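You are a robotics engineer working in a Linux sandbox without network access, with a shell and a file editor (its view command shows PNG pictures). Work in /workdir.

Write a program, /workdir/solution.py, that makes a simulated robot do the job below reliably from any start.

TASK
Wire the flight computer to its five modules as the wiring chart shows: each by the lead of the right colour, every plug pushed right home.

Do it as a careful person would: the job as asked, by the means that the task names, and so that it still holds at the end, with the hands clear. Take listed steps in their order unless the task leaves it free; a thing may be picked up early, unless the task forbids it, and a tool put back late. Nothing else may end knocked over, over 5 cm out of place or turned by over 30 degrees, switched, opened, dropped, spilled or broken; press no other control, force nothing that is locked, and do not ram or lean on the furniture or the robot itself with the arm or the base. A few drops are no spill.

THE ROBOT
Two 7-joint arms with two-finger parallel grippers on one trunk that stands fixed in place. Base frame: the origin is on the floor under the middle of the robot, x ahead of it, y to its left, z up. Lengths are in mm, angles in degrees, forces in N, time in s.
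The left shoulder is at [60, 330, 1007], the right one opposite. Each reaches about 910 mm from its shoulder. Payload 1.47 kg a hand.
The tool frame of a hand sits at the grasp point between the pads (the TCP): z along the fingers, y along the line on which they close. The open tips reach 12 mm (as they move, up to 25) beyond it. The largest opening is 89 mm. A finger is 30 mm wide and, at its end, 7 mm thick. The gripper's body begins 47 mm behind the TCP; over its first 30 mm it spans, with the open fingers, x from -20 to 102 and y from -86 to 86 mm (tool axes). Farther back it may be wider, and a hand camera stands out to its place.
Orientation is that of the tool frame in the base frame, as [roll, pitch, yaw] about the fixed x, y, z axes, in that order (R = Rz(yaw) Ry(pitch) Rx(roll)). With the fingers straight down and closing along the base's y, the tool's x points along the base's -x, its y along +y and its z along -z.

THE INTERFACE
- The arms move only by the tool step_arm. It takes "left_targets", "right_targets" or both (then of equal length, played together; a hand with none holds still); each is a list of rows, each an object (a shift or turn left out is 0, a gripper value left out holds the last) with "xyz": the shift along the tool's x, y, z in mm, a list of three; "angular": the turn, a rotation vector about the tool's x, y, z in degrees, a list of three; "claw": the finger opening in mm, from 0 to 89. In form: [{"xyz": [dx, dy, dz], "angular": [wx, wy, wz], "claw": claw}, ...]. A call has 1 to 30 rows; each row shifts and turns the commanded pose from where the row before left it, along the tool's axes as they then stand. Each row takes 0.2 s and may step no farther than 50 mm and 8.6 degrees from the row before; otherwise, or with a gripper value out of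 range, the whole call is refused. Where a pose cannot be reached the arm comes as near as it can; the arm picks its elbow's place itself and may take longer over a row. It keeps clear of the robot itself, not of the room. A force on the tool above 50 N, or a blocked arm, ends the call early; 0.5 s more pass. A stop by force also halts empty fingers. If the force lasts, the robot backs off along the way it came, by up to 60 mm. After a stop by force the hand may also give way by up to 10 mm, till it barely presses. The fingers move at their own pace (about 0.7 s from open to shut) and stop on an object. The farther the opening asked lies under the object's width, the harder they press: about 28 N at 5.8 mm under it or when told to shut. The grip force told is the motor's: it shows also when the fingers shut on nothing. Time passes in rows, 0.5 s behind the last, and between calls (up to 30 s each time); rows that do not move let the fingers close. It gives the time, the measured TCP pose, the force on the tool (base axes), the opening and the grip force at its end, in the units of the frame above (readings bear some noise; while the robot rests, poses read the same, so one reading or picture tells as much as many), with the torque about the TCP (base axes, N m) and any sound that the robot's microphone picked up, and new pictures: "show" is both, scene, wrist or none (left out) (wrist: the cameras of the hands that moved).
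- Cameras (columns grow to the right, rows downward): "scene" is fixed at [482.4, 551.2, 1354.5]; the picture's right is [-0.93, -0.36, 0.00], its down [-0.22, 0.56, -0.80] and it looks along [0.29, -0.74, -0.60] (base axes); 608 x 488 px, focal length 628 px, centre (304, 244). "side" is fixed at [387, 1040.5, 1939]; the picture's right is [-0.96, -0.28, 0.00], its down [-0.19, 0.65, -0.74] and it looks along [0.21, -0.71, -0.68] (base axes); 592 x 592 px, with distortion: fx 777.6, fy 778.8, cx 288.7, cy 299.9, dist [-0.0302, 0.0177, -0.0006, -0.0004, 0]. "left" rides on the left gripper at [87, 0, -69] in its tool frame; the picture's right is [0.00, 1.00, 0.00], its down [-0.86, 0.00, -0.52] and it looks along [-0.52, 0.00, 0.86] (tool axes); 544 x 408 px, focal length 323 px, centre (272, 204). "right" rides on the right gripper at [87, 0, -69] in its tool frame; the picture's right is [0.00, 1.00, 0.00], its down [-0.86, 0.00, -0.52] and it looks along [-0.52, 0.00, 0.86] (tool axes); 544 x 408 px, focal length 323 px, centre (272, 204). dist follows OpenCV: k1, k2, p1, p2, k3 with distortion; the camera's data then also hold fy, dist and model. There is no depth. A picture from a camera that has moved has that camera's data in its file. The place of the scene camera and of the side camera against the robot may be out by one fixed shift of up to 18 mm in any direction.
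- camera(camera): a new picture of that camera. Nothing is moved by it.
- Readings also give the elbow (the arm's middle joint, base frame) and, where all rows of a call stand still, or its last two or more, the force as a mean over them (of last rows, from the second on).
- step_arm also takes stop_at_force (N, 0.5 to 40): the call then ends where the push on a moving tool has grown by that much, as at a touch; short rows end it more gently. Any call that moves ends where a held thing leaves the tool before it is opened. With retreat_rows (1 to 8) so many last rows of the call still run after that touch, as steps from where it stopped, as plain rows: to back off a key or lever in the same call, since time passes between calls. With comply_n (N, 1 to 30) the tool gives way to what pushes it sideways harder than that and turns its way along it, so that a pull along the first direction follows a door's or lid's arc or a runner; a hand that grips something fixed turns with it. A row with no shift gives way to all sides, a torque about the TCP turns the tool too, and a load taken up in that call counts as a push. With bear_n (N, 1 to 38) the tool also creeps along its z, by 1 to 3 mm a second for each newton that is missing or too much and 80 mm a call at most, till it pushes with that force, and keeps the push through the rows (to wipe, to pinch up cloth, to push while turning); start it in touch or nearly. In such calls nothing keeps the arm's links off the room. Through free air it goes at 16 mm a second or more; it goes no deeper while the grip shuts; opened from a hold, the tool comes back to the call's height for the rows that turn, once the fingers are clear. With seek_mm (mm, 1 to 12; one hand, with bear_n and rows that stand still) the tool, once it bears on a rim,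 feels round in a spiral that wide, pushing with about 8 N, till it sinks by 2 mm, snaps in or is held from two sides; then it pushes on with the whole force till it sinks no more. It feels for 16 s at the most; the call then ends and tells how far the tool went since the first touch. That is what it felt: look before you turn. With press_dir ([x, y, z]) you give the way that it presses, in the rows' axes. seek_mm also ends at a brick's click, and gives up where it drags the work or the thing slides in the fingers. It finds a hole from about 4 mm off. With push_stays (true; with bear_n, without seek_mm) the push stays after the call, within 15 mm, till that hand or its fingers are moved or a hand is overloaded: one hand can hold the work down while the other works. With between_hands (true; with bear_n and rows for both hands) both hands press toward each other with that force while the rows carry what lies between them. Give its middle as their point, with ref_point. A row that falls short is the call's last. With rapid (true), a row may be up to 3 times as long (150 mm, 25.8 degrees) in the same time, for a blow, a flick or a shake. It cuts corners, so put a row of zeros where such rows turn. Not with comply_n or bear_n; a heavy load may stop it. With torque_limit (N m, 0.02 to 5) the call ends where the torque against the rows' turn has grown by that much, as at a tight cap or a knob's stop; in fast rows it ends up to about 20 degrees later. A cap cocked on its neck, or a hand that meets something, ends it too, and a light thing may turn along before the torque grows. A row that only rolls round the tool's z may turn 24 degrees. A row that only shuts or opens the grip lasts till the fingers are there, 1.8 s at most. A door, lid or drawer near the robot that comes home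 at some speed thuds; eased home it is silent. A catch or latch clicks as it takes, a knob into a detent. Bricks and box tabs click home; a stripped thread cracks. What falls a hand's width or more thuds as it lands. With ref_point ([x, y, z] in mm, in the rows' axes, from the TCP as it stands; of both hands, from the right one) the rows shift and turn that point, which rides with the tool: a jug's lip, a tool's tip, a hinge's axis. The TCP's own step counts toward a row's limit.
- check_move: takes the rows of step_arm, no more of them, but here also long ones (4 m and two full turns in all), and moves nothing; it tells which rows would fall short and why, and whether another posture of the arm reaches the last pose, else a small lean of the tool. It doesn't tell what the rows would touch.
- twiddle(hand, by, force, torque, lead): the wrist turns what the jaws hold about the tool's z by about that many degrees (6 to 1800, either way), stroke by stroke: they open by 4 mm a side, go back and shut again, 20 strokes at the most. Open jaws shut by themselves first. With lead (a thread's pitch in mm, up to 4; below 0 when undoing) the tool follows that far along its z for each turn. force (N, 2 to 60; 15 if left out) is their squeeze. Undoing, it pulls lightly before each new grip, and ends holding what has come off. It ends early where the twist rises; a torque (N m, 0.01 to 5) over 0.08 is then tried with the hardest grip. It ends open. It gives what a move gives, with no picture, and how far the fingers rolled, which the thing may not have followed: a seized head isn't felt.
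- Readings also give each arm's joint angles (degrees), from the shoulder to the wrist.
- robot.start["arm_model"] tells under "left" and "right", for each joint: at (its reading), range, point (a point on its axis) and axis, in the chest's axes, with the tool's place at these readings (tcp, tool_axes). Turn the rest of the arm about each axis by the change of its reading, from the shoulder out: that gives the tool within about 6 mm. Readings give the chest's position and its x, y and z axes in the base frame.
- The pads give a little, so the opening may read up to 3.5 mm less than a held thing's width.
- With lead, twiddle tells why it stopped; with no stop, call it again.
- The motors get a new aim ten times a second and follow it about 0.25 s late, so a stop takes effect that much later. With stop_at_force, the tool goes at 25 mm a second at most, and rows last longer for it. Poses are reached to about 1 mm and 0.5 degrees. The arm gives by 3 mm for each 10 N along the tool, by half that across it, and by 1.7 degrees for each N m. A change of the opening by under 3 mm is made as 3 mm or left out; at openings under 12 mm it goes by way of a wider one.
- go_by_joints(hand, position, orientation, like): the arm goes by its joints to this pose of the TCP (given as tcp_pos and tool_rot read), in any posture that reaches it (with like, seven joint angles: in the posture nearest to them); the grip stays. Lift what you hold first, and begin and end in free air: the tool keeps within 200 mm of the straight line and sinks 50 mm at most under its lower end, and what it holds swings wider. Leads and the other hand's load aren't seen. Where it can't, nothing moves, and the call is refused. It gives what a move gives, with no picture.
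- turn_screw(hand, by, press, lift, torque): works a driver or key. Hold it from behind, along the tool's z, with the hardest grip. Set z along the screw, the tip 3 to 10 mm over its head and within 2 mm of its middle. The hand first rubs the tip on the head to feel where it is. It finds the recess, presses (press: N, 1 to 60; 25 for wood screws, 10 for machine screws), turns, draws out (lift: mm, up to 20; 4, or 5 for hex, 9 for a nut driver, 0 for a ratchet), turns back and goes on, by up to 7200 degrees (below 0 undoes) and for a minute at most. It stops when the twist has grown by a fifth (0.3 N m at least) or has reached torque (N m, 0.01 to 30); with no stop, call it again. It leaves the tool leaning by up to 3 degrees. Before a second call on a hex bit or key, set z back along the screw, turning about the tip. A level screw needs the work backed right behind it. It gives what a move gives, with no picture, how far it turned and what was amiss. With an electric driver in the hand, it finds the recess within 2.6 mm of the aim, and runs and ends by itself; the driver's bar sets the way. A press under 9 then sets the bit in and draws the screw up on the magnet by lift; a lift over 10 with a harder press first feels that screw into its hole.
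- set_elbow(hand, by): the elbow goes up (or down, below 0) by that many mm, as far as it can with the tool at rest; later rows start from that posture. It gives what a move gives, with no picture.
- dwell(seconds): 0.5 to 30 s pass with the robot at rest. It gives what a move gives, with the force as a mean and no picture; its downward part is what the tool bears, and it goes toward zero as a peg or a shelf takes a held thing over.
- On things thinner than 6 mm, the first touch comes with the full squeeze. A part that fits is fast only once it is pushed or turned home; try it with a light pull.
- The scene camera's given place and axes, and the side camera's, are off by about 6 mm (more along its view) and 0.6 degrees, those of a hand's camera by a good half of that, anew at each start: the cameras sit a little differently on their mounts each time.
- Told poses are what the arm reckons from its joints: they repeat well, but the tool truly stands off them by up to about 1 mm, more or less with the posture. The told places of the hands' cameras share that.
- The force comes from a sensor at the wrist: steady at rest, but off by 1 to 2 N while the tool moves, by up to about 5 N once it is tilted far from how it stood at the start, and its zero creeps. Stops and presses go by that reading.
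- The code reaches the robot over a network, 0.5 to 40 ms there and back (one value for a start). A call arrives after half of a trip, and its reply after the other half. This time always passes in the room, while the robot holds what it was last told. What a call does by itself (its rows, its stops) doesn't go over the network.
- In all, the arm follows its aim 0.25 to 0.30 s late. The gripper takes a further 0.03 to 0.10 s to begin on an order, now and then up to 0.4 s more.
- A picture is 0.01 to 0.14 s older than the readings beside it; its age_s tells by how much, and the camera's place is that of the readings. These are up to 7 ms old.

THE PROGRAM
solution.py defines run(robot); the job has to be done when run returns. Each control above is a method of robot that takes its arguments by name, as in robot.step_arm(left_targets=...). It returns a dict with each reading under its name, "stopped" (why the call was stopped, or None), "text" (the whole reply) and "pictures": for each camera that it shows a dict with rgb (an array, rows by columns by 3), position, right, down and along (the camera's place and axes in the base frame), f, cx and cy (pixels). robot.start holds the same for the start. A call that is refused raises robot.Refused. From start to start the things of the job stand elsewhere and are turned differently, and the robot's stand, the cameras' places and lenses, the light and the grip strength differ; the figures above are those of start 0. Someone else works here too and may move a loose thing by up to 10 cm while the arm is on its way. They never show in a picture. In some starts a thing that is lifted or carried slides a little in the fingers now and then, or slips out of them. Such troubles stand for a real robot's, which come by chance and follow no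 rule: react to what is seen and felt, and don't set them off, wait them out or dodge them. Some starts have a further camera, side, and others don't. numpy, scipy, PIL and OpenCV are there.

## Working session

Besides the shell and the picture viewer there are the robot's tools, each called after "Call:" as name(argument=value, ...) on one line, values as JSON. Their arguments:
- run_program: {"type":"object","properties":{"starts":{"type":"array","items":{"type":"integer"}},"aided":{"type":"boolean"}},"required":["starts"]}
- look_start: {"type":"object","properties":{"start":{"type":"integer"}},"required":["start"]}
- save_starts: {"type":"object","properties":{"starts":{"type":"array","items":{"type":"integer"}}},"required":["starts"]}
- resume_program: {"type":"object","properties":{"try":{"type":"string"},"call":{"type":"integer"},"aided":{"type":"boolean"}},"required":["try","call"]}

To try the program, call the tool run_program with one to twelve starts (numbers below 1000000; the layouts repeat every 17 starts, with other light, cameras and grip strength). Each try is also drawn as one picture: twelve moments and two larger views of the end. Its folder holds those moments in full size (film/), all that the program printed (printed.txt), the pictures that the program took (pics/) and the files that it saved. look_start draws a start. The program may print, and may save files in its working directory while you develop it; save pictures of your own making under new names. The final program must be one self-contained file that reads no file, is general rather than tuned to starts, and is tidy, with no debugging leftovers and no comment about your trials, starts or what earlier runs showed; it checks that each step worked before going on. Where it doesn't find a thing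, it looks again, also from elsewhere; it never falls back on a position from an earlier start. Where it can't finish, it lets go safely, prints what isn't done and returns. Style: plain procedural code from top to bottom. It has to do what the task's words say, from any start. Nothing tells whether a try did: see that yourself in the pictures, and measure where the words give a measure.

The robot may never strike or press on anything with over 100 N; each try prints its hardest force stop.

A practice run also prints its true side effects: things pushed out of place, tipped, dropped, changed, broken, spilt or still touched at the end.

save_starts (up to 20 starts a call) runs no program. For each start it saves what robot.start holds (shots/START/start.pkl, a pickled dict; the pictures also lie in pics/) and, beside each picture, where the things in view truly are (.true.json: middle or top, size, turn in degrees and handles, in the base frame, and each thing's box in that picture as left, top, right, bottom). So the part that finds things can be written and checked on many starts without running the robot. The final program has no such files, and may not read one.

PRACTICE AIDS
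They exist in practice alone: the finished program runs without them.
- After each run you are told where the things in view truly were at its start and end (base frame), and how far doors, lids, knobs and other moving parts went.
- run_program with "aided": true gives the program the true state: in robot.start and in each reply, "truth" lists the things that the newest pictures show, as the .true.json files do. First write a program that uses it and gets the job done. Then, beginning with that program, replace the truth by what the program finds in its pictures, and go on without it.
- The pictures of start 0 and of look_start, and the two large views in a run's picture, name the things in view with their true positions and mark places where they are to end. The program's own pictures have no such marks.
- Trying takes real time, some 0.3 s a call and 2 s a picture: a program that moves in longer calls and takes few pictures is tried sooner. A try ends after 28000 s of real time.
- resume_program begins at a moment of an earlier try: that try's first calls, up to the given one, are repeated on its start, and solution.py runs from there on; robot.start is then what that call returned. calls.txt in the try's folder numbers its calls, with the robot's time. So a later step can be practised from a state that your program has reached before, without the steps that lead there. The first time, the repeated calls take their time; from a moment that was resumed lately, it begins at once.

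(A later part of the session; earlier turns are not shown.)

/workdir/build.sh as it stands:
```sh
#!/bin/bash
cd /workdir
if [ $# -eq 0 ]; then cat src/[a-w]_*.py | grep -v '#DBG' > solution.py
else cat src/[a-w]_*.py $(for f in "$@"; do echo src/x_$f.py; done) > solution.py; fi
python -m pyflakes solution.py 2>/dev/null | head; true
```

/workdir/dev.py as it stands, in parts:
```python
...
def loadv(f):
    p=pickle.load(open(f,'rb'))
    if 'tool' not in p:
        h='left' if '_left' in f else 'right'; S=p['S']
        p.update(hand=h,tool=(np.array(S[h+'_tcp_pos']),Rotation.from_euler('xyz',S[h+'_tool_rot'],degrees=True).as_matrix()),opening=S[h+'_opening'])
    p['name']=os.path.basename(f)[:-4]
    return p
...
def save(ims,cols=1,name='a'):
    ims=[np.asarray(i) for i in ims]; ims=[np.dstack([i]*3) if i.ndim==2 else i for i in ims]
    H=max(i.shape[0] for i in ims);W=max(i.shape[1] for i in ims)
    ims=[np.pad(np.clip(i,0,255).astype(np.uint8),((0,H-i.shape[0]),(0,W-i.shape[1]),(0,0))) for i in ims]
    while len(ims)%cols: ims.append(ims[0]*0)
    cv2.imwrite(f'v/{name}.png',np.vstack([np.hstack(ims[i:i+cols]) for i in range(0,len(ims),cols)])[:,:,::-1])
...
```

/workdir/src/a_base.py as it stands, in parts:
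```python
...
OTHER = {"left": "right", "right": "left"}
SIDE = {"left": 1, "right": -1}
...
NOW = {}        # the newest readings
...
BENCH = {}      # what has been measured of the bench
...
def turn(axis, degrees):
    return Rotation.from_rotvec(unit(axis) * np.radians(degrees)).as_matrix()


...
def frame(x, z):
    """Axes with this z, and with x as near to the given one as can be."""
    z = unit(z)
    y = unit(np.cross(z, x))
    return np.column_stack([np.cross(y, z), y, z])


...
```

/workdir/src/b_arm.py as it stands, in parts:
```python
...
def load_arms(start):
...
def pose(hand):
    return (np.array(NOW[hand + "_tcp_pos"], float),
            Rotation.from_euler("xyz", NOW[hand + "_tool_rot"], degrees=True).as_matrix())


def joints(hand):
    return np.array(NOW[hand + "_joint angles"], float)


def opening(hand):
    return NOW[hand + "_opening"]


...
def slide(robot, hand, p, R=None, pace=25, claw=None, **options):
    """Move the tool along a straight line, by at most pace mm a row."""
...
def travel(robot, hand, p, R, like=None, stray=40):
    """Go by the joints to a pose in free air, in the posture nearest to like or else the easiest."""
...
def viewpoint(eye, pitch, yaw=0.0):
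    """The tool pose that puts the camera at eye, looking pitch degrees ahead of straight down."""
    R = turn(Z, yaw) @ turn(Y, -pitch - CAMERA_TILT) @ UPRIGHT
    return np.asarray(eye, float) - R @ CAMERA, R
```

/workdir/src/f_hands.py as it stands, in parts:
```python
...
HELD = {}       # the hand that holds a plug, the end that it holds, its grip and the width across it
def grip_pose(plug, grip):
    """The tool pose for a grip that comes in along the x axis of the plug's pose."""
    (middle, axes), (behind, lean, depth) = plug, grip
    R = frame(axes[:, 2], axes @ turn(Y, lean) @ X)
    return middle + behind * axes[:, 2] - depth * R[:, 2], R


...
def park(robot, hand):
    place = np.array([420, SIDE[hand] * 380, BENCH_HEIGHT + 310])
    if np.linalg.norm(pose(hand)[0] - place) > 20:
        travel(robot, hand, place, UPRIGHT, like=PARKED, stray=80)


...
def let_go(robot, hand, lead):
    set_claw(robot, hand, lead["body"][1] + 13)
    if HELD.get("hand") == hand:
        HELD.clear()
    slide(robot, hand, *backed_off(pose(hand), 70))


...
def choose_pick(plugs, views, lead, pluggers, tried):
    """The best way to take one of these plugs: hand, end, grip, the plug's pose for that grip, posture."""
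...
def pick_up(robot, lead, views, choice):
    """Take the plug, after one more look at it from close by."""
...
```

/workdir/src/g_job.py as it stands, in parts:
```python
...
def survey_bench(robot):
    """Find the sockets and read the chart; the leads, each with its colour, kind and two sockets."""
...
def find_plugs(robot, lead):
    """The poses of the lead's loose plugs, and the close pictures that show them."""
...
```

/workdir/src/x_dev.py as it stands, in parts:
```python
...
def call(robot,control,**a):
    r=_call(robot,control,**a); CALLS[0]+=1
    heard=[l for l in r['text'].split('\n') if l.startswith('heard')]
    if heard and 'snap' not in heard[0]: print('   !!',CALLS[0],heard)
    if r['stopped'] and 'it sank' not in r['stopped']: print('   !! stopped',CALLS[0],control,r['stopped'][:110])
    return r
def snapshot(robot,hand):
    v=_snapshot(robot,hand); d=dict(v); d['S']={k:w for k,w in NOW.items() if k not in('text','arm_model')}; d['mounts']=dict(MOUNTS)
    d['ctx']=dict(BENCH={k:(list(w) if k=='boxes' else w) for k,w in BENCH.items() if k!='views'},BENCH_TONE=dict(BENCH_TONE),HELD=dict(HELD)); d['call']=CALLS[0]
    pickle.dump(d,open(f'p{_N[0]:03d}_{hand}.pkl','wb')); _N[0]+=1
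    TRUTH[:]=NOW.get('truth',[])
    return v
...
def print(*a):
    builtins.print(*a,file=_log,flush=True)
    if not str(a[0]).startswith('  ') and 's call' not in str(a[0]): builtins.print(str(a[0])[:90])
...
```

Call:
run_program(starts=[0,2,5,8,13,14], aided=true)

```text
start 0: the program ran to its end; ended at 1035 s after 708 calls; force stops 0; side effects: none; picture: runs/018_start0/film.png
truly, at the start (base frame, mm): white lead middle [793.0, 135.0, 744.0]; white plug middle [681.0, 156.0, 745.0], turned -87.0 degrees; white plug middle [690.0, 100.0, 745.0], turned -86.0 degrees; yellow lead middle [818.0, 47.0, 744.0]; yellow plug middle [708.0, 41.0, 746.0], turned -71.0 degrees; yellow plug middle [719.0, -15.0, 746.0], turned -72.0 degrees; green lead middle [805.0, -101.0, 743.0]; green plug middle [695.0, -71.0, 746.0], turned -91.0 degrees; green plug middle [694.0, -127.0, 746.0], turned -91.0 degrees; blue lead middle [845.0, -226.0, 743.0]; blue plug middle [742.0, -180.0, 746.0], turned -87.0 degrees; blue plug middle [745.0, -236.0, 746.0], turned -87.0 degrees; red lead middle [841.0, -380.0, 743.0]; red plug middle [758.0, -355.0, 746.0], turned -117.0 degrees; red plug middle [732.0, -405.0, 746.0], turned -117.0 degrees; red tape gun middle [464.0, 349.0, 769.0], turned 2.0 degrees
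truly, at the end (base frame, mm): white lead middle [634.0, -139.0, 810.0]; white plug middle [583.0, -167.0, 784.0], turned 0.0 degrees; white plug middle [628.0, -101.0, 756.0], turned -108.0 degrees; yellow lead middle [620.0, -139.0, 820.0]; yellow plug middle [583.0, -240.0, 781.0], turned -88.0 degrees; yellow plug middle [583.0, -44.0, 781.0], turned -1.0 degrees; green lead middle [631.0, -259.0, 819.0]; green plug middle [584.0, -127.0, 782.0], turned 0.0 degrees; green plug middle [583.0, -390.0, 781.0], turned 0.0 degrees; blue lead middle [565.0, 62.0, 802.0]; blue plug middle [526.0, 43.0, 747.0], turned 65.0 degrees; blue plug middle [583.0, -3.0, 781.0], turned 1.0 degrees; red lead middle [501.0, 91.0, 715.0]; red plug middle [493.0, 84.0, 533.0], turned 30.0 degrees; red plug middle [582.0, 144.0, 784.0], turned 89.0 degrees; red tape gun middle [464.0, 349.0, 769.0], turned 2.0 degrees
green lead: the left hand fell short of its aim
white lead: the right hand met something on its way to the plug
white lead: the right hand found no way: it found no way there; nothing moved
white lead: the plug sits askew in the fingers, 19.2 mm across
red lead: the plug sits askew in the fingers, 16.6 mm across
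red lead: the plug sits askew in the fingers, 16.6 mm across
blue lead: the plug is not in the fingers
blue lead: there is no room for the fingers
blue lead: the plug is not in the fingers

start 2: the program ran to its end; ended at 913 s after 621 calls; force stops 0; side effects: lm green lead b on the floor; lm green lead a on the floor; picture: runs/018_start2/film.png
truly, at the start (base frame, mm): white lead middle [802.0, 180.0, 744.0]; white plug middle [714.0, 250.0, 745.0], turned -113.0 degrees; white plug middle [692.0, 198.0, 745.0], turned -113.0 degrees; yellow lead middle [808.0, 135.0, 743.0]; yellow plug middle [692.0, 156.0, 746.0], turned -90.0 degrees; yellow plug middle [702.0, 101.0, 746.0], turned -87.0 degrees; green lead middle [794.0, 5.0, 743.0]; green plug middle [680.0, 6.0, 746.0], turned -77.0 degrees; green plug middle [693.0, -48.0, 746.0], turned -77.0 degrees; blue lead middle [834.0, -146.0, 743.0]; blue plug middle [730.0, -119.0, 746.0], turned -99.0 degrees; blue plug middle [722.0, -175.0, 746.0], turned -99.0 degrees; red lead middle [814.0, -329.0, 743.0]; red plug middle [724.0, -263.0, 746.0], turned -111.0 degrees; red plug middle [703.0, -315.0, 746.0], turned -111.0 degrees; red tape gun middle [464.0, 449.0, 769.0], turned 2.0 degrees
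truly, at the end (base frame, mm): white lead middle [597.0, -139.0, 802.0]; white plug middle [583.0, -67.0, 784.0], turned -180.0 degrees; white plug middle [584.0, -215.0, 784.0], turned -180.0 degrees; yellow lead middle [592.0, -66.0, 794.0]; yellow plug middle [583.0, -140.0, 781.0], turned -179.0 degrees; yellow plug middle [583.0, 56.0, 781.0], turned -178.0 degrees; green lead middle [321.0, -288.0, 7.0]; green plug middle [236.0, -359.0, 6.0], turned -62.0 degrees; green plug middle [309.0, -160.0, 8.0], turned -143.0 degrees; blue lead middle [574.0, 192.0, 812.0]; blue plug middle [583.0, 170.0, 784.0], turned -90.0 degrees; blue plug middle [583.0, 97.0, 781.0], turned 0.0 degrees; red lead middle [588.0, 142.0, 797.0]; red plug middle [583.0, 245.0, 783.0], turned 179.0 degrees; red plug middle [583.0, 16.0, 783.0], turned 2.0 degrees; red tape gun middle [464.0, 449.0, 769.0], turned 2.0 degrees
green lead: the plug has to be laid down for a better grip
green lead: no loose plug is in sight
green lead: no loose plug is in sight
white lead: the plug sits askew in the fingers, 12.9 mm across
red lead: the plug did not snap in

start 5: the program ran to its end; ended at 920 s after 653 calls; force stops 0; side effects: none; picture: runs/018_start5/film.png
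truly, at the start (base frame, mm): white lead middle [813.0, 65.0, 743.0]; white plug middle [715.0, 120.0, 745.0], turned -104.0 degrees; white plug middle [702.0, 66.0, 746.0], turned -106.0 degrees; yellow lead middle [809.0, 18.0, 744.0]; yellow plug middle [695.0, 24.0, 746.0], turned -81.0 degrees; yellow plug middle [706.0, -31.0, 746.0], turned -79.0 degrees; green lead middle [801.0, -134.0, 744.0]; green plug middle [702.0, -79.0, 746.0], turned -106.0 degrees; green plug middle [688.0, -133.0, 746.0], turned -103.0 degrees; blue lead middle [820.0, -208.0, 744.0]; blue plug middle [709.0, -233.0, 746.0], turned -65.0 degrees; blue plug middle [733.0, -280.0, 746.0], turned -64.0 degrees; red lead middle [799.0, -446.0, 743.0]; red plug middle [718.0, -369.0, 746.0], turned -119.0 degrees; red plug middle [691.0, -418.0, 746.0], turned -119.0 degrees; red tape gun middle [464.0, 349.0, 769.0], turned 2.0 degrees
truly, at the end (base frame, mm): white lead middle [676.0, -124.0, 786.0]; white plug middle [584.0, -167.0, 784.0], turned 180.0 degrees; white plug middle [682.0, 9.0, 748.0], turned -19.0 degrees; yellow lead middle [659.0, -63.0, 766.0]; yellow plug middle [647.0, 51.0, 746.0], turned -156.0 degrees; yellow plug middle [583.0, -44.0, 781.0], turned -2.0 degrees; green lead middle [599.0, -243.0, 795.0]; green plug middle [584.0, -389.0, 782.0], turned 180.0 degrees; green plug middle [583.0, -126.0, 782.0], turned 0.0 degrees; blue lead middle [573.0, -122.0, 806.0]; blue plug middle [615.0, -206.0, 750.0], turned 47.0 degrees; blue plug middle [583.0, -3.0, 781.0], turned 0.0 degrees; red lead middle [619.0, 47.0, 809.0]; red plug middle [583.0, 145.0, 783.0], turned -89.0 degrees; red plug middle [583.0, -85.0, 785.0], turned 1.0 degrees; red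 tape gun middle [464.0, 349.0, 769.0], turned 2.0 degrees
yellow lead: the right hand found no way: it found no way there; nothing moved
yellow lead: the left hand met something on its way to the plug
yellow lead: the left hand met something on its way to the plug
yellow lead: the left hand fell short of its aim
white lead: the left hand fell short of its aim
white lead: the right hand met something on its way to the plug
white lead: the left hand met something on its way to the plug
blue lead: the plug did not snap in
blue lead: the plug sits askew in the fingers, 16.8 mm across
blue lead: the plug cannot be reached
blue lead: the plug cannot be reached

start 8: the program ran to its end; ended at 1004 s after 688 calls; force stops 1, the hardest at 50 N; side effects: none; picture: runs/018_start8/film.png
truly, at the start (base frame, mm): white lead middle [786.0, 169.0, 743.0]; white plug middle [677.0, 145.0, 745.0], turned -63.0 degrees; white plug middle [703.0, 95.0, 745.0], turned -63.0 degrees; yellow lead middle [796.0, 38.0, 743.0]; yellow plug middle [687.0, 4.0, 746.0], turned -58.0 degrees; yellow plug middle [717.0, -43.0, 746.0], turned -59.0 degrees; green lead middle [823.0, -174.0, 744.0]; green plug middle [734.0, -106.0, 746.0], turned -115.0 degrees; green plug middle [709.0, -156.0, 747.0], turned -116.0 degrees; blue lead middle [828.0, -204.0, 744.0]; blue plug middle [697.0, -200.0, 746.0], turned -84.0 degrees; blue plug middle [749.0, -271.0, 746.0], turned -73.0 degrees; red lead middle [869.0, -351.0, 742.0]; red plug middle [787.0, -320.0, 746.0], turned -75.0 degrees; red plug middle [801.0, -374.0, 746.0], turned -75.0 degrees; red tape gun middle [464.0, 349.0, 769.0], turned 2.0 degrees
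truly, at the end (base frame, mm): white lead middle [652.0, -254.0, 803.0]; white plug middle [669.0, -274.0, 748.0], turned -53.0 degrees; white plug middle [583.0, -167.0, 784.0], turned 180.0 degrees; yellow lead middle [614.0, -164.0, 791.0]; yellow plug middle [583.0, -240.0, 781.0], turned 180.0 degrees; yellow plug middle [583.0, -44.0, 781.0], turned -90.0 degrees; green lead middle [619.0, -258.0, 814.0]; green plug middle [583.0, -390.0, 781.0], turned 0.0 degrees; green plug middle [583.0, -126.0, 782.0], turned 0.0 degrees; blue lead middle [590.0, 97.0, 809.0]; blue plug middle [583.0, 70.0, 781.0], turned -89.0 degrees; blue plug middle [583.0, -3.0, 781.0], turned 0.0 degrees; red lead middle [596.0, 4.0, 796.0]; red plug middle [508.0, -121.0, 751.0], turned 123.0 degrees; red plug middle [583.0, 145.0, 783.0], turned -90.0 degrees; red tape gun middle [464.0, 349.0, 769.0], turned 2.0 degrees
green lead: the left hand fell short of its aim
green lead: the right hand found no way: it found no way there; nothing moved
yellow lead: the right hand found no way: it found no way there; nothing moved
yellow lead: the plug sits askew in the fingers, 16.1 mm across
white lead: the plug sits askew in the fingers, 7.1 mm across
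white lead: the plug is no longer where it was
white lead: the plug is no longer where it was

start 13: the program ran to its end; ended at 998 s after 687 calls; force stops 0; side effects: none; picture: runs/018_start13/film.png
truly, at the start (base frame, mm): white lead middle [828.0, 138.0, 743.0]; white plug middle [699.0, 141.0, 745.0], turned -81.0 degrees; white plug middle [747.0, 94.0, 746.0], turned -87.0 degrees; yellow lead middle [814.0, 50.0, 744.0]; yellow plug middle [702.0, 42.0, 746.0], turned -73.0 degrees; yellow plug middle [716.0, -9.0, 746.0], turned -69.0 degrees; green lead middle [802.0, -210.0, 743.0]; green plug middle [729.0, -123.0, 746.0], turned -126.0 degrees; green plug middle [696.0, -169.0, 746.0], turned -125.0 degrees; blue lead middle [849.0, -292.0, 748.0]; blue plug middle [785.0, -193.0, 746.0], turned -116.0 degrees; blue plug middle [759.0, -244.0, 746.0], turned -117.0 degrees; red lead middle [781.0, -425.0, 743.0]; red plug middle [679.0, -378.0, 746.0], turned -101.0 degrees; red plug middle [669.0, -433.0, 746.0], turned -101.0 degrees; red tape gun middle [464.0, 349.0, 769.0], turned 2.0 degrees
truly, at the end (base frame, mm): white lead middle [648.0, -146.0, 767.0]; white plug middle [584.0, -167.0, 784.0], turned -179.0 degrees; white plug middle [647.0, -64.0, 757.0], turned -61.0 degrees; yellow lead middle [631.0, -159.0, 778.0]; yellow plug middle [583.0, -44.0, 781.0], turned -176.0 degrees; yellow plug middle [583.0, -240.0, 781.0], turned -80.0 degrees; green lead middle [616.0, -256.0, 793.0]; green plug middle [583.0, -126.0, 782.0], turned 0.0 degrees; green plug middle [583.0, -390.0, 781.0], turned 0.0 degrees; blue lead middle [604.0, -9.0, 785.0]; blue plug middle [698.0, -17.0, 748.0], turned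 -3.0 degrees; blue plug middle [583.0, -3.0, 781.0], turned -180.0 degrees; red lead middle [667.0, -75.0, 786.0]; red plug middle [583.0, -85.0, 783.0], turned 0.0 degrees; red plug middle [702.0, -205.0, 746.0], turned 41.0 degrees; red tape gun middle [464.0, 349.0, 769.0], turned 2.0 degrees
white lead: the plug did not snap in
white lead: the plug did not snap in
white lead: the left hand found no way: it found no way there; nothing moved
red lead: the plug is not in the fingers
red lead: the plug sits askew in the fingers, 16.5 mm across
clearing the hands: the right hand found no way: it found no way there; nothing moved
red lead: there is no room for the fingers
blue lead: the right hand found no way: it found no way there; nothing moved
blue lead: the plug cannot be reached
blue lead: the plug cannot be reached

start 14: the program crashed; ended at 22 s after 14 calls; force stops 0; side effects: none; picture: runs/018_start14/film.png
truly, at the start (base frame, mm): white lead middle [816.0, 117.0, 743.0]; white plug middle [705.0, 104.0, 745.0], turned -69.0 degrees; white plug middle [725.0, 51.0, 745.0], turned -69.0 degrees; yellow lead middle [809.0, -88.0, 743.0]; yellow plug middle [721.0, -16.0, 746.0], turned -115.0 degrees; yellow plug middle [697.0, -66.0, 746.0], turned -115.0 degrees; green lead middle [804.0, -229.0, 744.0]; green plug middle [720.0, -154.0, 746.0], turned -120.0 degrees; green plug middle [692.0, -202.0, 746.0], turned -120.0 degrees; blue lead middle [844.0, -285.0, 743.0]; blue plug middle [776.0, -228.0, 746.0], turned -87.0 degrees; blue plug middle [779.0, -284.0, 746.0], turned -88.0 degrees; red lead middle [805.0, -378.0, 743.0]; red plug middle [693.0, -386.0, 746.0], turned -72.0 degrees; red plug middle [711.0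, -439.0, 746.0], turned -72.0 degrees; red tape gun middle [464.0, 299.0, 769.0], turned 2.0 degrees
truly, at the end (base frame, mm): white lead middle [816.0, 117.0, 743.0]; white plug middle [705.0, 104.0, 745.0], turned -69.0 degrees; white plug middle [725.0, 51.0, 745.0], turned -69.0 degrees; yellow lead middle [809.0, -88.0, 743.0]; yellow plug middle [721.0, -16.0, 746.0], turned -115.0 degrees; yellow plug middle [697.0, -66.0, 746.0], turned -115.0 degrees; green lead middle [804.0, -229.0, 744.0]; green plug middle [720.0, -154.0, 746.0], turned -120.0 degrees; green plug middle [692.0, -202.0, 746.0], turned -120.0 degrees; blue lead middle [844.0, -285.0, 743.0]; blue plug middle [776.0, -228.0, 746.0], turned -87.0 degrees; blue plug middle [779.0, -284.0, 746.0], turned -88.0 degrees; red lead middle [805.0, -378.0, 743.0]; red plug middle [693.0, -386.0, 746.0], turned -72.0 degrees; red plug middle [711.0, -439.0, 746.0], turned -72.0 degrees; red tape gun middle [464.0, 299.0, 769.0], turned 2.0 degrees
Traceback (most recent call last):
  File "solution.py", line 1014, in run
    leads = survey_bench(robot)
  File "solution.py", line 952, in survey_bench
    views[hand].append(look_from(robot, hand, (rough[4][0] + 87, y, rough[4][2] + 150), -CAMERA_TILT))
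                       ~~~~~~~~~^^^^^^^^^^^^^^^^^^^^^^^^^^^^^^^^^^^^^^^^^^^^^^^^^^^^^^^^^^^^^^^^^^^^^
  File "solution.py", line 934, in look_from
    travel(robot, hand, *viewpoint(eye, pitch, yaw))
    ~~~~~~^^^^^^^^^^^^^^^^^^^^^^^^^^^^^^^^^^^^^^^^^^
  File "solution.py", line 265, in travel
    raise Trouble(f"the {hand} hand cannot reach {np.round(p)}")
<run_path>.Trouble: the left hand cannot reach [ 585. -195.  850.]
```

```bash
cd /workdir
cat > lg.sh <<'E'
#!/bin/bash
# lg.sh run start : attempts that went wrong
python - "$@" <<'P'
import sys,re
run=sys.argv[1]
for s in sys.argv[2:]:
    t=open(f'/workdir/runs/{run}_start{s}/log.txt').read()
    print('== start',s)
    for b in re.split(r'\n(?=\d+s call)',t):
        if 'lead:' in b or '!!' in b or 'clearing' in b:
            print('\n'.join(re.sub(r' +',' ',l)[:170] for l in b.split('\n') if l.strip()))
P
E
chmod +x lg.sh; ./lg.sh 018 0 2
```

```text
== start 0
107s call 78 pic 18 green -> [ 582.6 -390.2 768.7]
 seen [ 670.9 -131. 749.4] tail [-0.33, 0.94, 0.05] thin [0.94, 0.32, 0.07] err [-0.8 2. 1.3] tilt 90 yaw 39.0 z [740.0, 756.0]
 choice left front [-19.5 12. 24. ] cost 78 way [0.17, 0.12, -0.98] q [ 41. 73. -6. 37. 1. 56. 148.]
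 relook [-0.4 0.2 0.1] share 0.79
green lead: the left hand fell short of its aim
469s call 322 pic 53 white -> [ 582.7 -315.1 768.7]
 seen [640.8 -43. 750.6] tail [-0.05, -0.89, 0.45] thin [0.14, 0.44, 0.89] err [ 0.8 -2.9 -3. ] tilt 55 yaw 173.0 z [736.0, 772.0]
 choice right rear [14.5 0. 20. ] cost 98 way [0.03, -0.46, -0.89] q [ 37. 61. -5. 56. -19. 78. 133.]
 relook [-0.7 0.4 0.3] share 0.55
 !! stopped 343 step_arm stopped in row 3 (right hand): the force on the tool changed by as much as was asked; the commanded pose now l
white lead: the right hand met something on its way to the plug
506s call 347 pic 58 white -> [ 582.7 -315.1 768.7]
 seen [641.1 -42.8 750.5] tail [-0.04, -0.9, 0.44] thin [0.13, 0.43, 0.89] err [ 1.1 -2.7 -3.1] tilt 55 yaw 173.0 z [736.0, 772.0]
 choice right rear [14.5 0. 20. ] cost 160 way [0.03, -0.44, -0.9] q [ 36. 60. -5. 57. -19. 76. 132.]
 relook [-0.9 0.5 0.9] share 0.48
 shut 18.1 F [-0.9 0.4 -0.5]
 pass 2 from right at [ 665.7 -128.8 910.9] cost 79 q [ -5. 50. -0. 85. 87. 93. -75.] [ 15. 52. 5. 84. 101. 75. -79.]
white lead: the right hand found no way: it found no way there; nothing moved
551s call 379 pic 63 white -> [ 582.7 -315.1 768.7]
 seen [691.2 -55.2 753.5] tail [0.55, -0.69, 0.47] thin [-0.22, -0.66, -0.72] err [ 1.8 -1.9 -0.1] tilt 62 yaw -157.0 z [736.0, 773.0]
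 choice right rear [14.5 0. 14. ] cost 105 way [0.2, -0.43, -0.88] q [ 34. 63. -4. 55. -27. 68. 96.]
 relook [-0.3 -0.4 0.6] share 0.46
 shut 19.2 F [-0.4 0.6 -0.3]
white lead: the plug sits askew in the fingers, 19.2 mm across
661s call 455 pic 75 red -> [583.1 144.4 768.7]
 seen [ 763.4 -239.1 748.2] tail [-0.2, 0.98, 0.06] thin [0.33, 0.01, 0.95] err [-0.7 1.4 -1.8] tilt 81 yaw 17.0 z [739.0, 762.0]
 choice right front [-19.5 0. 20.5] cost 49 way [0.04, 0.07, -1.0] q [ 4. 62. 1. 55. 4. 61. -99.]
 relook [-0.1 -0.3 -1.1] share 0.93
 shut 16.6 F [-0.1 0.1 0.3]
red lead: the plug sits askew in the fingers, 16.6 mm across
701s call 482 pic 80 red -> [583.1 144.4 768.7]
 seen [ 711.2 -135.4 747.2] tail [0.03, 1.0, 0.01] thin [-0.41, 0.0, 0.91] err [ 0.2 2.1 -0.8] tilt 90 yaw -3.0 z [740.0, 757.0]
 choice right front [-19.5 0. 19.5] cost 48 way [0.05, 0.01, -1.0] q [ 18. 52. -4. 74. 3. 51. -75.]
 relook [-0.1 -0.3 -0. ] share 0.93
 shut 16.6 F [-0.4 0. 0.6]
red lead: the plug sits askew in the fingers, 16.6 mm across
740s call 510 pic 85 red -> [583.1 144.4 768.7]
 seen [676.9 -70.8 747. ] tail [0.26, 0.97, 0.01] thin [-0.33, 0.08, 0.94] err [ 0.1 1.7 -1. ] tilt 90 yaw -16.0 z [740.0, 756.0]
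 choice right front [-19.5 0. 20. ] cost 46 way [0.05, -0.0, -1.0] q [ 14. 49. 10. 80. -11. 49. -47.]
 relook [-0.1 -0.3 0. ] share 0.94
 shut 11.8 F [-0.2 0.2 0.2]
 pass 1 from right at [636.2 35.8 893.9] cost 47 q [ 9. 49. 5. 89. 97. 79. -80.] [24. 39. 1. 70. -3. 68. 26.]
 taken 12.6 11.8 F [-0.2 -2.4 0.5]
 !! 545 ['heard: pop, thud']
 insert left snap True 7.6s end [-2.9 2.1 1.2] turned 2.7 open 11.8 F [ 0.3 -1. -1.2] ['ch: [-3.0, 3.3, -10.3]']
877s call 604 pic 99 blue -> [583.3 69.5 768.7]
 seen [668.6 -56.7 746.5] tail [-0.53, 0.85, 0.08] thin [0.0, -0.09, 1.0] err [ 0.3 1.1 -1.6] tilt 82 yaw -57.0 z [738.0, 757.0]
 choice right rear [15.5 26. 24. ] cost 43 way [-0.01, 0.09, -1.0] q [ 32. 51. 0. 77. -27. 53. -72.]
 relook [-0.8 -0. -0.9] share 0.74
 shut 3.3 F [-0.6 0.9 3.8]
blue lead: the plug is not in the fingers
917s call 631 pic 104 blue -> [583.3 69.5 768.7]
 seen [654.4 -52.3 750.4] tail [-0.66, 0.68, 0.3] thin [0.12, -0.3, 0.95] err [ 0.4 0.7 -2.1] tilt 71 yaw 36.0 z [735.0, 768.0]
 choice right rear [15.5 26. 20. ] cost 22 way [-0.07, 0.35, -0.93] q [ 29. 41. -1. 96. -9. 32. -95.]
 relook [-0.6 0.2 -0.4] share 0.80
blue lead: there is no room for the fingers
952s call 654 pic 109 blue -> [583.3 69.5 768.7]
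 seen [654.4 -52.2 750.6] tail [-0.66, 0.69, 0.3] thin [0.11, -0.31, 0.95] err [ 0.4 0.8 -1.9] tilt 71 yaw 36.0 z [735.0, 768.0]
 choice right front [-19.5 12. 23. ] cost 58 way [-0.18, 0.24, -0.95] q [ 17. 52. 7. 74. 1. 55. -113.]
 relook [-0.8 -0.1 -0.8] share 0.89
 shut 11.8 F [-0.3 0. 0.5]
 pass 1 from right at [640.3 -22.3 896.3] cost 41 q [ 6. 53. 0. 79. 83. 89. -71.] [29. 46. 0. 57. -2. 73. 30.]
 taken 12.6 11.8 F [ 0.6 -4.8 -0.6]
blue lead: the plug is not in the fingers
== start 2
114s call 82 pic 18 green -> [ 583.3 -290.2 768.9]
 seen [632.6 22.1 756.4] tail [-0.89, 0.06, 0.45] thin [0.05, 1.0, -0.02] err [-1.5 0. -1.1] tilt 61 yaw -2.0 z [738.0, 776.0]
 choice right middle [-6. 30. 17.] cost 164 way [-0.45, 0.03, -0.89] q [ 27. 52. 7. 73. -9. 53. -140.]
 relook [ 0.4 -0.1 -0.5] share 0.88
 shut 13.3 F [ 0.2 -0.2 0.8]
green lead: the plug has to be laid down for a better grip
 !! 112 ['heard: pop']
 !! 113 ['heard: thud, thud']
161s call 113 pic 23 green -> [ 583.3 -290.2 768.9]
green lead: no loose plug is in sight
173s call 122 pic 25 green -> [ 583.3 -290.2 768.9]
green lead: no loose plug is in sight
405s call 285 pic 49 white -> [ 583.5 -215.1 768.9]
 seen [646.9 18.8 750.3] tail [-0.11, -0.87, 0.48] thin [0.06, 0.47, 0.88] err [-0.2 -1.1 -1.2] tilt 62 yaw 174.0 z [736.0, 768.0]
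 choice left rear [14.5 0. 20.5] cost 94 way [-0.0, -0.48, -0.88] q [ 21. 46. 1. 87. 40. 43. -104.]
 relook [ 0. -0.2 -1. ] share 0.85
 shut 17.2 F [0.6 0. 0.1]
 pass 2 from left at [665.4 -33.5 911.2] cost 52 q [ 9. 52. 4. 82. 96. 79. -75.] [ -1. 47. 3. 93. 90. 88. -81.]
 taken 13.3 16.8 F [-1.4 -1.4 -3. ]
white lead: the plug sits askew in the fingers, 12.9 mm across
612s call 422 pic 69 red -> [582.2 244. 769. ]
 seen [645.5 -77.5 746.6] tail [-0.25, 0.97, 0.05] thin [0.09, -0.03, 1.0] err [ 0.4 2. -1.4] tilt 86 yaw -9.0 z [739.0, 756.0]
 choice right front [-19.5 0. 22. ] cost 53 way [0.03, 0.06, -1.0] q [ 21. 43. 0. 89. 4. 45. -86.]
 relook [-0.3 -0.2 -0.1] share 0.94
 shut 12.1 F [ 0.2 -0.8 1.2]
 pass 1 from right at [635.9 89.5 894.2] cost 49 q [ 15. 52. 5. 85. 101. 75. -79.] [19. 33. 1. 79. -2. 64. 22.]
 taken 13.7 12.1 F [ 0.2 -2.4 -0.1]
 insert left snap False 17.6s end [ 2.2 -0.1 6.5] turned 2.6 open 12.5 F [2.5 1.2 7.4] ['uch: [2.2, -0.5, -4.0]']
red lead: the plug did not snap in
 !! stopped 472 step_arm stopped in row 2 (left hand): the force on the tool changed by as much as was asked; the commanded pose now li
```

```bash
cd /workdir && cat > pv.py <<'E'
import sys
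exec(open('/workdir/dev.py').read())
# pv.py run start i j k ... [ / run start ...]
ims=[]
for part in ' '.join(sys.argv[1:]).split('/'):
    run,s,*idx=part.split()
    for i in idx:
        v=loadv(glob.glob(f'runs/{run}_start{s}/p{int(i):03d}_*.pkl')[0]); im=v['rgb'].copy()
        cv2.putText(im,f"s{s} {i} {v['hand'][0]} c{v.get('call')}",(3,14),0,.5,(255,255,0),1,cv2.LINE_AA); ims.append(im)
save(ims,3 if len(ims)!=4 else 2)
E
python pv.py 018 0 53 57 67 79 103 108 113 114 / 018 2 22
```

```text
(no output)
```

View /workdir/v/a.png

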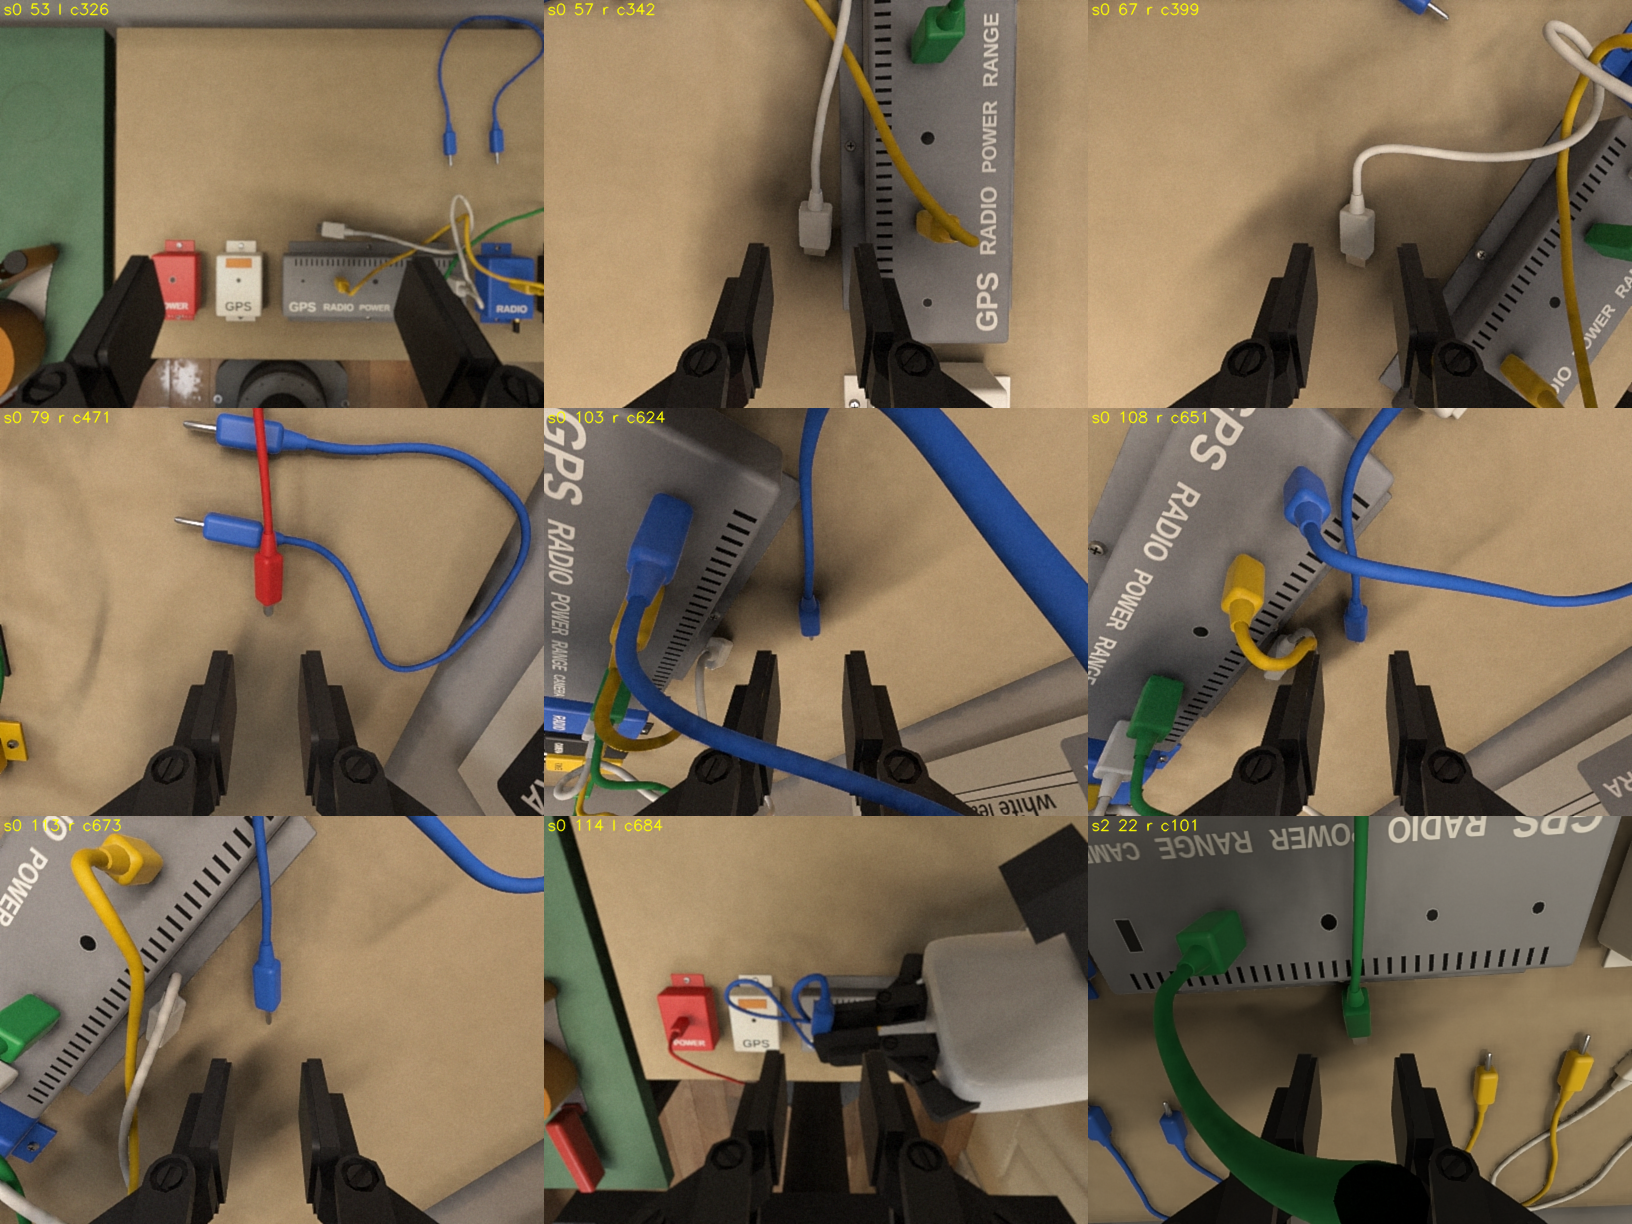

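```bash
cd /workdir && ./lg.sh 018 5 8 13 | grep -v "relook\|pass [12]" | cut -c1-130 | grep -A7 -B7 "not in the fing\|7.1 mm\|did not snap\|no longer\|above 50\|force on the tool was" | head -70; ls runs/018_start2/film; python - <<'E'
import cv2,glob,numpy as np
ims=[cv2.imread(f'/workdir/runs/018_start{s}/film.png')[600:,70:570] for s in (0,2,5,8,13)]
ims.append(ims[0]*0)
cv2.imwrite('/workdir/v/a.png',np.vstack([np.hstack(ims[:3]),np.hstack(ims[3:])]))
E
```

```text
white lead: the left hand met something on its way to the plug
682s call 491 pic 88 blue -> [581.8 -2. 767.5]
 seen [ 707.5 -296.4 753.4] tail [-0.94, 0.03, 0.33] thin [0.33, 0.13, 0.93] err [-0. 2.6 1.9] tilt 68 yaw 91.0 z [735.0, 767.0]
 seen [ 648.2 -228.4 751.1] tail [-0.34, -0.93, 0.14] thin [0.25, 0.05, 0.97] err [ 1.7 1. -0.2] tilt 68 yaw 158.0 z [735.0, 767.0
 choice right rear [15.5 26. 14. ] cost 26 way [-0.33, -0.15, -0.93] q [ -26. 51. 42. 90. -52. 54. -146.]
 shut 12.0 F [-0.8 -0.3 -0.8]
 insert right snap False 16.7s end [ 1.1 -1.2 15.2] turned 2.5 open 12.0 F [ 1.3 -1.6 6.4] ['uch: [0.7, -1.5, -3.2]']
blue lead: the plug did not snap in
822s call 581 pic 101 blue -> [582.1 71.5 767.5]
 seen [ 621. -212.1 767.1] tail [-0.53, 0.1, 0.84] thin [0.44, -0.81, 0.38] err [-0.2 1.8 2.9] tilt 29 yaw 117.0 z [736.0, 790.0]
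 choice right rear [15.5 26. 20. ] cost 60 way [-0.78, 0.33, -0.53] q [ -16. 62. 39. 62. -13. 90. -146.]
 shut 16.8 F [-0.5 -0.4 -0.7]
blue lead: the plug sits askew in the fingers, 16.8 mm across
 !! stopped 608 step_arm stopped in row 2 (right hand): the force on the tool changed by as much as was asked; the commanded pose 
866s call 611 pic 106 blue -> [582.1 71.5 767.5]
--
yellow lead: the plug sits askew in the fingers, 16.1 mm across
598s call 412 pic 68 white -> [ 583. -315.8 767.7]
 seen [679.8 0.7 750.4] tail [0.04, -1.0, -0.08] thin [0.99, 0.03, 0.16] err [-0.2 -0.3 0.3] tilt 90 yaw -179.0 z [740.0, 759.0]
 choice left front [-19.5 0. 18.5] cost 42 way [0.2, 0.08, -0.98] q [ 26. 52. 4. 76. -18. 46. -47.]
 shut 9.9 F [-0.8 -0.3 -0.2]
 taken 10.3 9.9 F [ 3.2 0. -1.5]
 !! stopped 444 step_arm stopped in row 1 (left hand): the force on the tool passed its limit at 50 N (the readings are from after
white lead: the plug sits askew in the fingers, 7.1 mm across
664s call 454 pic 74 white -> [ 583. -315.8 767.7]
 seen [ 667.4 -298.4 745.3] tail [0.99, 0.11, -0.03] thin [0.05, -0.19, 0.98] err [ 0.4 -0.3 0.3] tilt 90 yaw -83.0 z [740.0, 750.
 choice right front [-19.5 0. 22.5] cost 77 way [-0.05, 0.15, -0.99] q [ -4. 39. 5. 95. 7. 48. -11.]
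white lead: the plug is no longer where it was
690s call 473 pic 79 white -> [ 583. -315.8 767.7]
 seen [ 660.3 -283.3 745.4] tail [0.97, 0.24, -0.02] thin [0.07, -0.22, 0.97] err [ 1.3 -0.1 -0.6] tilt 90 yaw -77.0 z [740.0, 753
 choice right front [-18.5 -12. 22. ] cost 92 way [-0.02, -0.02, -1.0] q [ -0. 31. 4. 113. -2. 25. -9.]
white lead: the plug is no longer where it was
781s call 539 pic 91 red -> [583.1 145.9 768. ]
 seen [ 734.3 -194.7 747.6] tail [-0.81, 0.54, 0.22] thin [0.13, -0.19, 0.97] err [-1.1 0.6 -0.3] tilt 82 yaw -34.0 z [739.0, 757.
 choice right front [-19.5 12. 22. ] cost 59 way [-0.17, 0.14, -0.98] q [ 8. 62. 4. 56. -2. 62. -136.]
 shut 12.0 F [ 0.3 -0.7 -0.2]
 taken 12.0 12.0 F [-1.1 -1.8 0.3]
 !! 573 ['heard: pop']
 insert left snap True 6.7s end [-0.2 -0. 2.2] turned 2.4 open 12.0 F [-0.7 -0.8 0.3] ['ouch: [0.0, 0.2, -8.2]']
== start 13
416s call 286 pic 48 white -> [ 583. -314.3 769.6]
 seen [646.3 -55.1 749.6] tail [0.13, -0.99, 0.06] thin [0.99, 0.14, 0.09] err [ 0.4 -1.1 -2.4] tilt 77 yaw -83.0 z [738.0, 765.0]
 choice left front [-19.5 0. 21. ] cost 48 way [-0.1, -0.08, -0.99] q [ 30. 62. -1. 54. 8. 67. -56.]
 shut 9.9 F [0. 0.3 0.5]
 taken 9.9 9.9 F [-0.7 1. 2. ]
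 insert right snap False 17.4s end [0.6 2.3 9.2] turned 0.9 open 9.6 F [-1.2 2.5 8. ] ['ouch: [0.3, 2.2, -1.1]']
white lead: the plug did not snap in
505s call 337 pic 55 white -> [ 583. -314.3 769.6]
 seen [ 644.3 -131.4 751. ] tail [0.42, -0.9, 0.12] thin [-0.88, -0.37, 0.29] err [ 0.7 0.7 -0.9] tilt 100 yaw 47.0 z [738.0, 766.
 choice right rear [14.5 12. 17.5] cost 151 way [0.09, -0.09, -0.99] q [22. 42. -7. 92. 14. 46. 71.]
 shut 19.5 F [-5.1 -1.5 12.6]
 taken 18.2 9.9 F [-4.7 2.9 5.4]
 taken 9.9 18.2 F [-0.4 0. 0.6]
 insert right snap False 16.7s end [-2.2 3.3 9.2] turned 4.3 open 9.9 F [ 0.4 3.9 10.2] ['uch: [-2.2, 3.1, -3.4]']
white lead: the plug did not snap in
 !! stopped 398 step_arm stopped in row 2 (right hand): the force on the tool changed by as much as was asked; the commanded pose 
604s call 401 pic 63 white -> [ 583. -314.3 769.6]
 seen [ 648.5 -100.5 767.1] tail [-0.24, -0.51, -0.83] thin [-0.04, -0.84, 0.53] err [-0.8 2. -1.7] tilt 144 yaw 169.0 z [745.0, 7
 choice right front [-18.5 -12. 14. ] cost 127 way [-0.07, 0.86, -0.51] q [ 1. 49. 9. 84. 49. 61. 77.]
 shut 17.2 F [-0.9 0.1 2.1]
 taken 10.9 16.8 F [1.6 3.4 1.2]
white lead: the left hand found no way: it found no way there; nothing moved
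 !! stopped 443 step_arm stopped in row 2 (left hand): the force on the tool changed by as much as was asked; the commanded pose n
736s call 493 pic 76 red -> [582.9 145.4 769. ]
 seen [ 727.1 -250.5 750.2] tail [0.2, 0.97, 0.15] thin [-0.44, -0.05, 0.9] err [ 0.2 3. -4.7] tilt 58 yaw 24.0 z [735.0, 774.0]
 choice right rear [15.5 26. 21.5] cost 60 way [0.23, 0.11, -0.97] q [ 13. 53. 2. 72. -27. 56. -45.]
 shut 3.6 F [0.6 0.9 2.4]
red lead: the plug is not in the fingers
768s call 518 pic 81 red -> [582.9 145.4 769. ]
 seen [ 737.1 -233.7 752.5] tail [-0.26, 0.96, 0.1] thin [0.29, -0.02, 0.96] err [-1. 2.8 -2.5] tilt 73 yaw 28.0 z [740.0, 770.0]
00_0s.png
01_35s.png
02_71s.png
03_106s.png
04_152s.png
05_212s.png
06_331s.png
07_456s.png
08_600s.png
09_703s.png
10_822s.png
11_913s.png
```

```bash
cd /workdir && python - <<'E'
import cv2,glob,numpy as np
ims=[]
for s in (0,2,5,8,13):
    f=sorted(glob.glob(f'runs/018_start{s}/film/*'))[-1]; im=cv2.imread(f); print(f,im.shape); ims.append(im)
ims.append(ims[0]*0)
cv2.imwrite('/workdir/v/a.png',np.vstack([np.hstack(ims[:3]),np.hstack(ims[3:])]))
E
```

```text
runs/018_start0/film/11_1035s.png (400, 640, 3)
runs/018_start2/film/11_913s.png (400, 640, 3)
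runs/018_start5/film/11_920s.png (400, 640, 3)
runs/018_start8/film/11_1004s.png (400, 640, 3)
runs/018_start13/film/11_998s.png (400, 640, 3)
```

View /workdir/v/a.png

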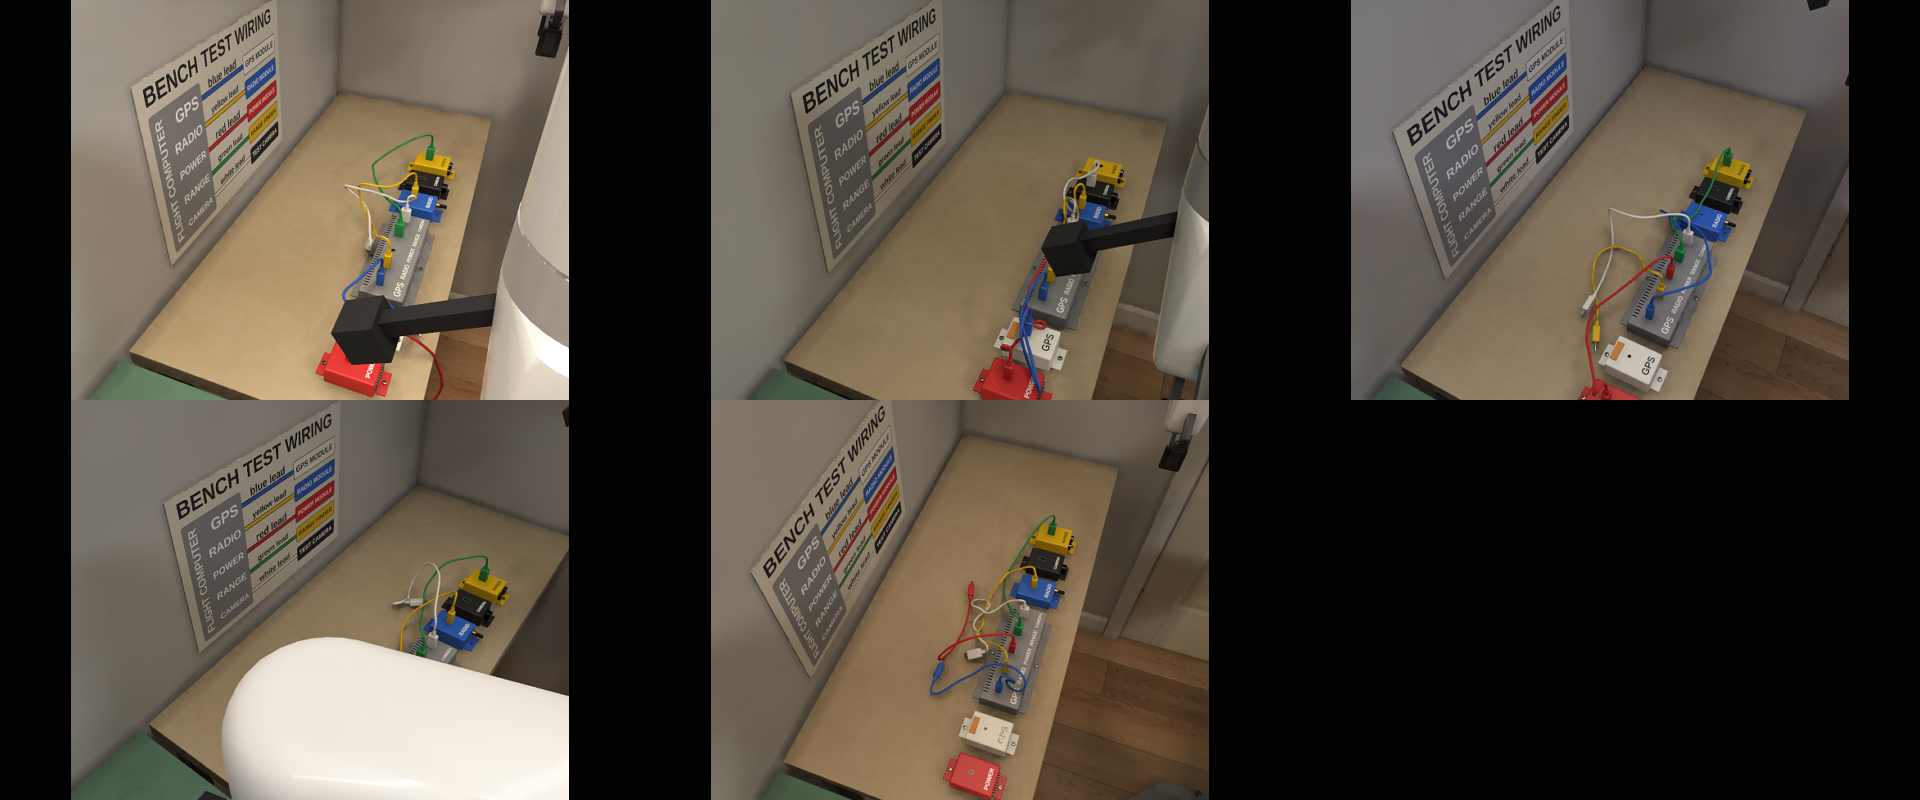

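```bash
cd /workdir
mkdir -p old/v1 && cp src/*.py old/v1/ && cat > src/x_e2.py <<'E'
def tp(c):
    return [(t['centre'],t.get('tilt'),t.get('yaw')) for t in TRUTH if t['name']==c+' plug']
def run(robot):
    NOW.update(robot.start); load_arms(robot.start)
    L={l['colour']:l for l in survey_bench(robot)}; park(robot,'right')
    for c,A,rise in (('white','left',40),('blue','right',40),('yellow','left',55)):
        lead=L[c]; B=OTHER[A]
        plugs,views=find_plugs(robot,lead)
        ch=choose_pick(plugs,views,lead,{B:(0,0,0)},[]); pick_up(robot,lead,views,ch); home=pose(A)
        heading=turn(Z,-SIDE[A]*50); hang=np.array([BENCH['row_x']+95,-100,BENCH['top']+120])
        axes=heading@turn(Y,-rise)@frame(-Z,X)
        m=hang-heading@(95,0,-290)
        def eye(yaw,d,pitch):
            w=turn(Z,SIDE[A]*yaw)@turn(Y,90-pitch)@X
            return viewpoint(hang-d*w,pitch-8,SIDE[A]*yaw)
        travel(robot,A,*grip_pose((np.array([m[0]+40,home[0][1],m[2]]),axes),HELD['grip']))
        travel(robot,A,*grip_pose((m,axes),HELD['grip'])); t0=NOW['time']; print('  held at',m,joints(A),opening(A))
        travel(robot,B,*eye(40,260,45))
        for dt in (0,.5,.5,.5,2,.5,4,.5):
            if dt: call(robot,'dwell',seconds=dt)
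            snapshot(robot,B); print('  t',round(NOW['time']-t0,1),tp(c))
        for yaw in (10,70):
            travel(robot,B,*eye(yaw,220,45)); snapshot(robot,B); print('  ',joints(B),tp(c))
        park(robot,B); call(robot,'camera',camera='scene')
        travel(robot,A,*home); slide(robot,A,home[0]-70*Z); let_go(robot,A,lead); park(robot,A)
E
./build.sh dev e2
```

```text
(no output)
```

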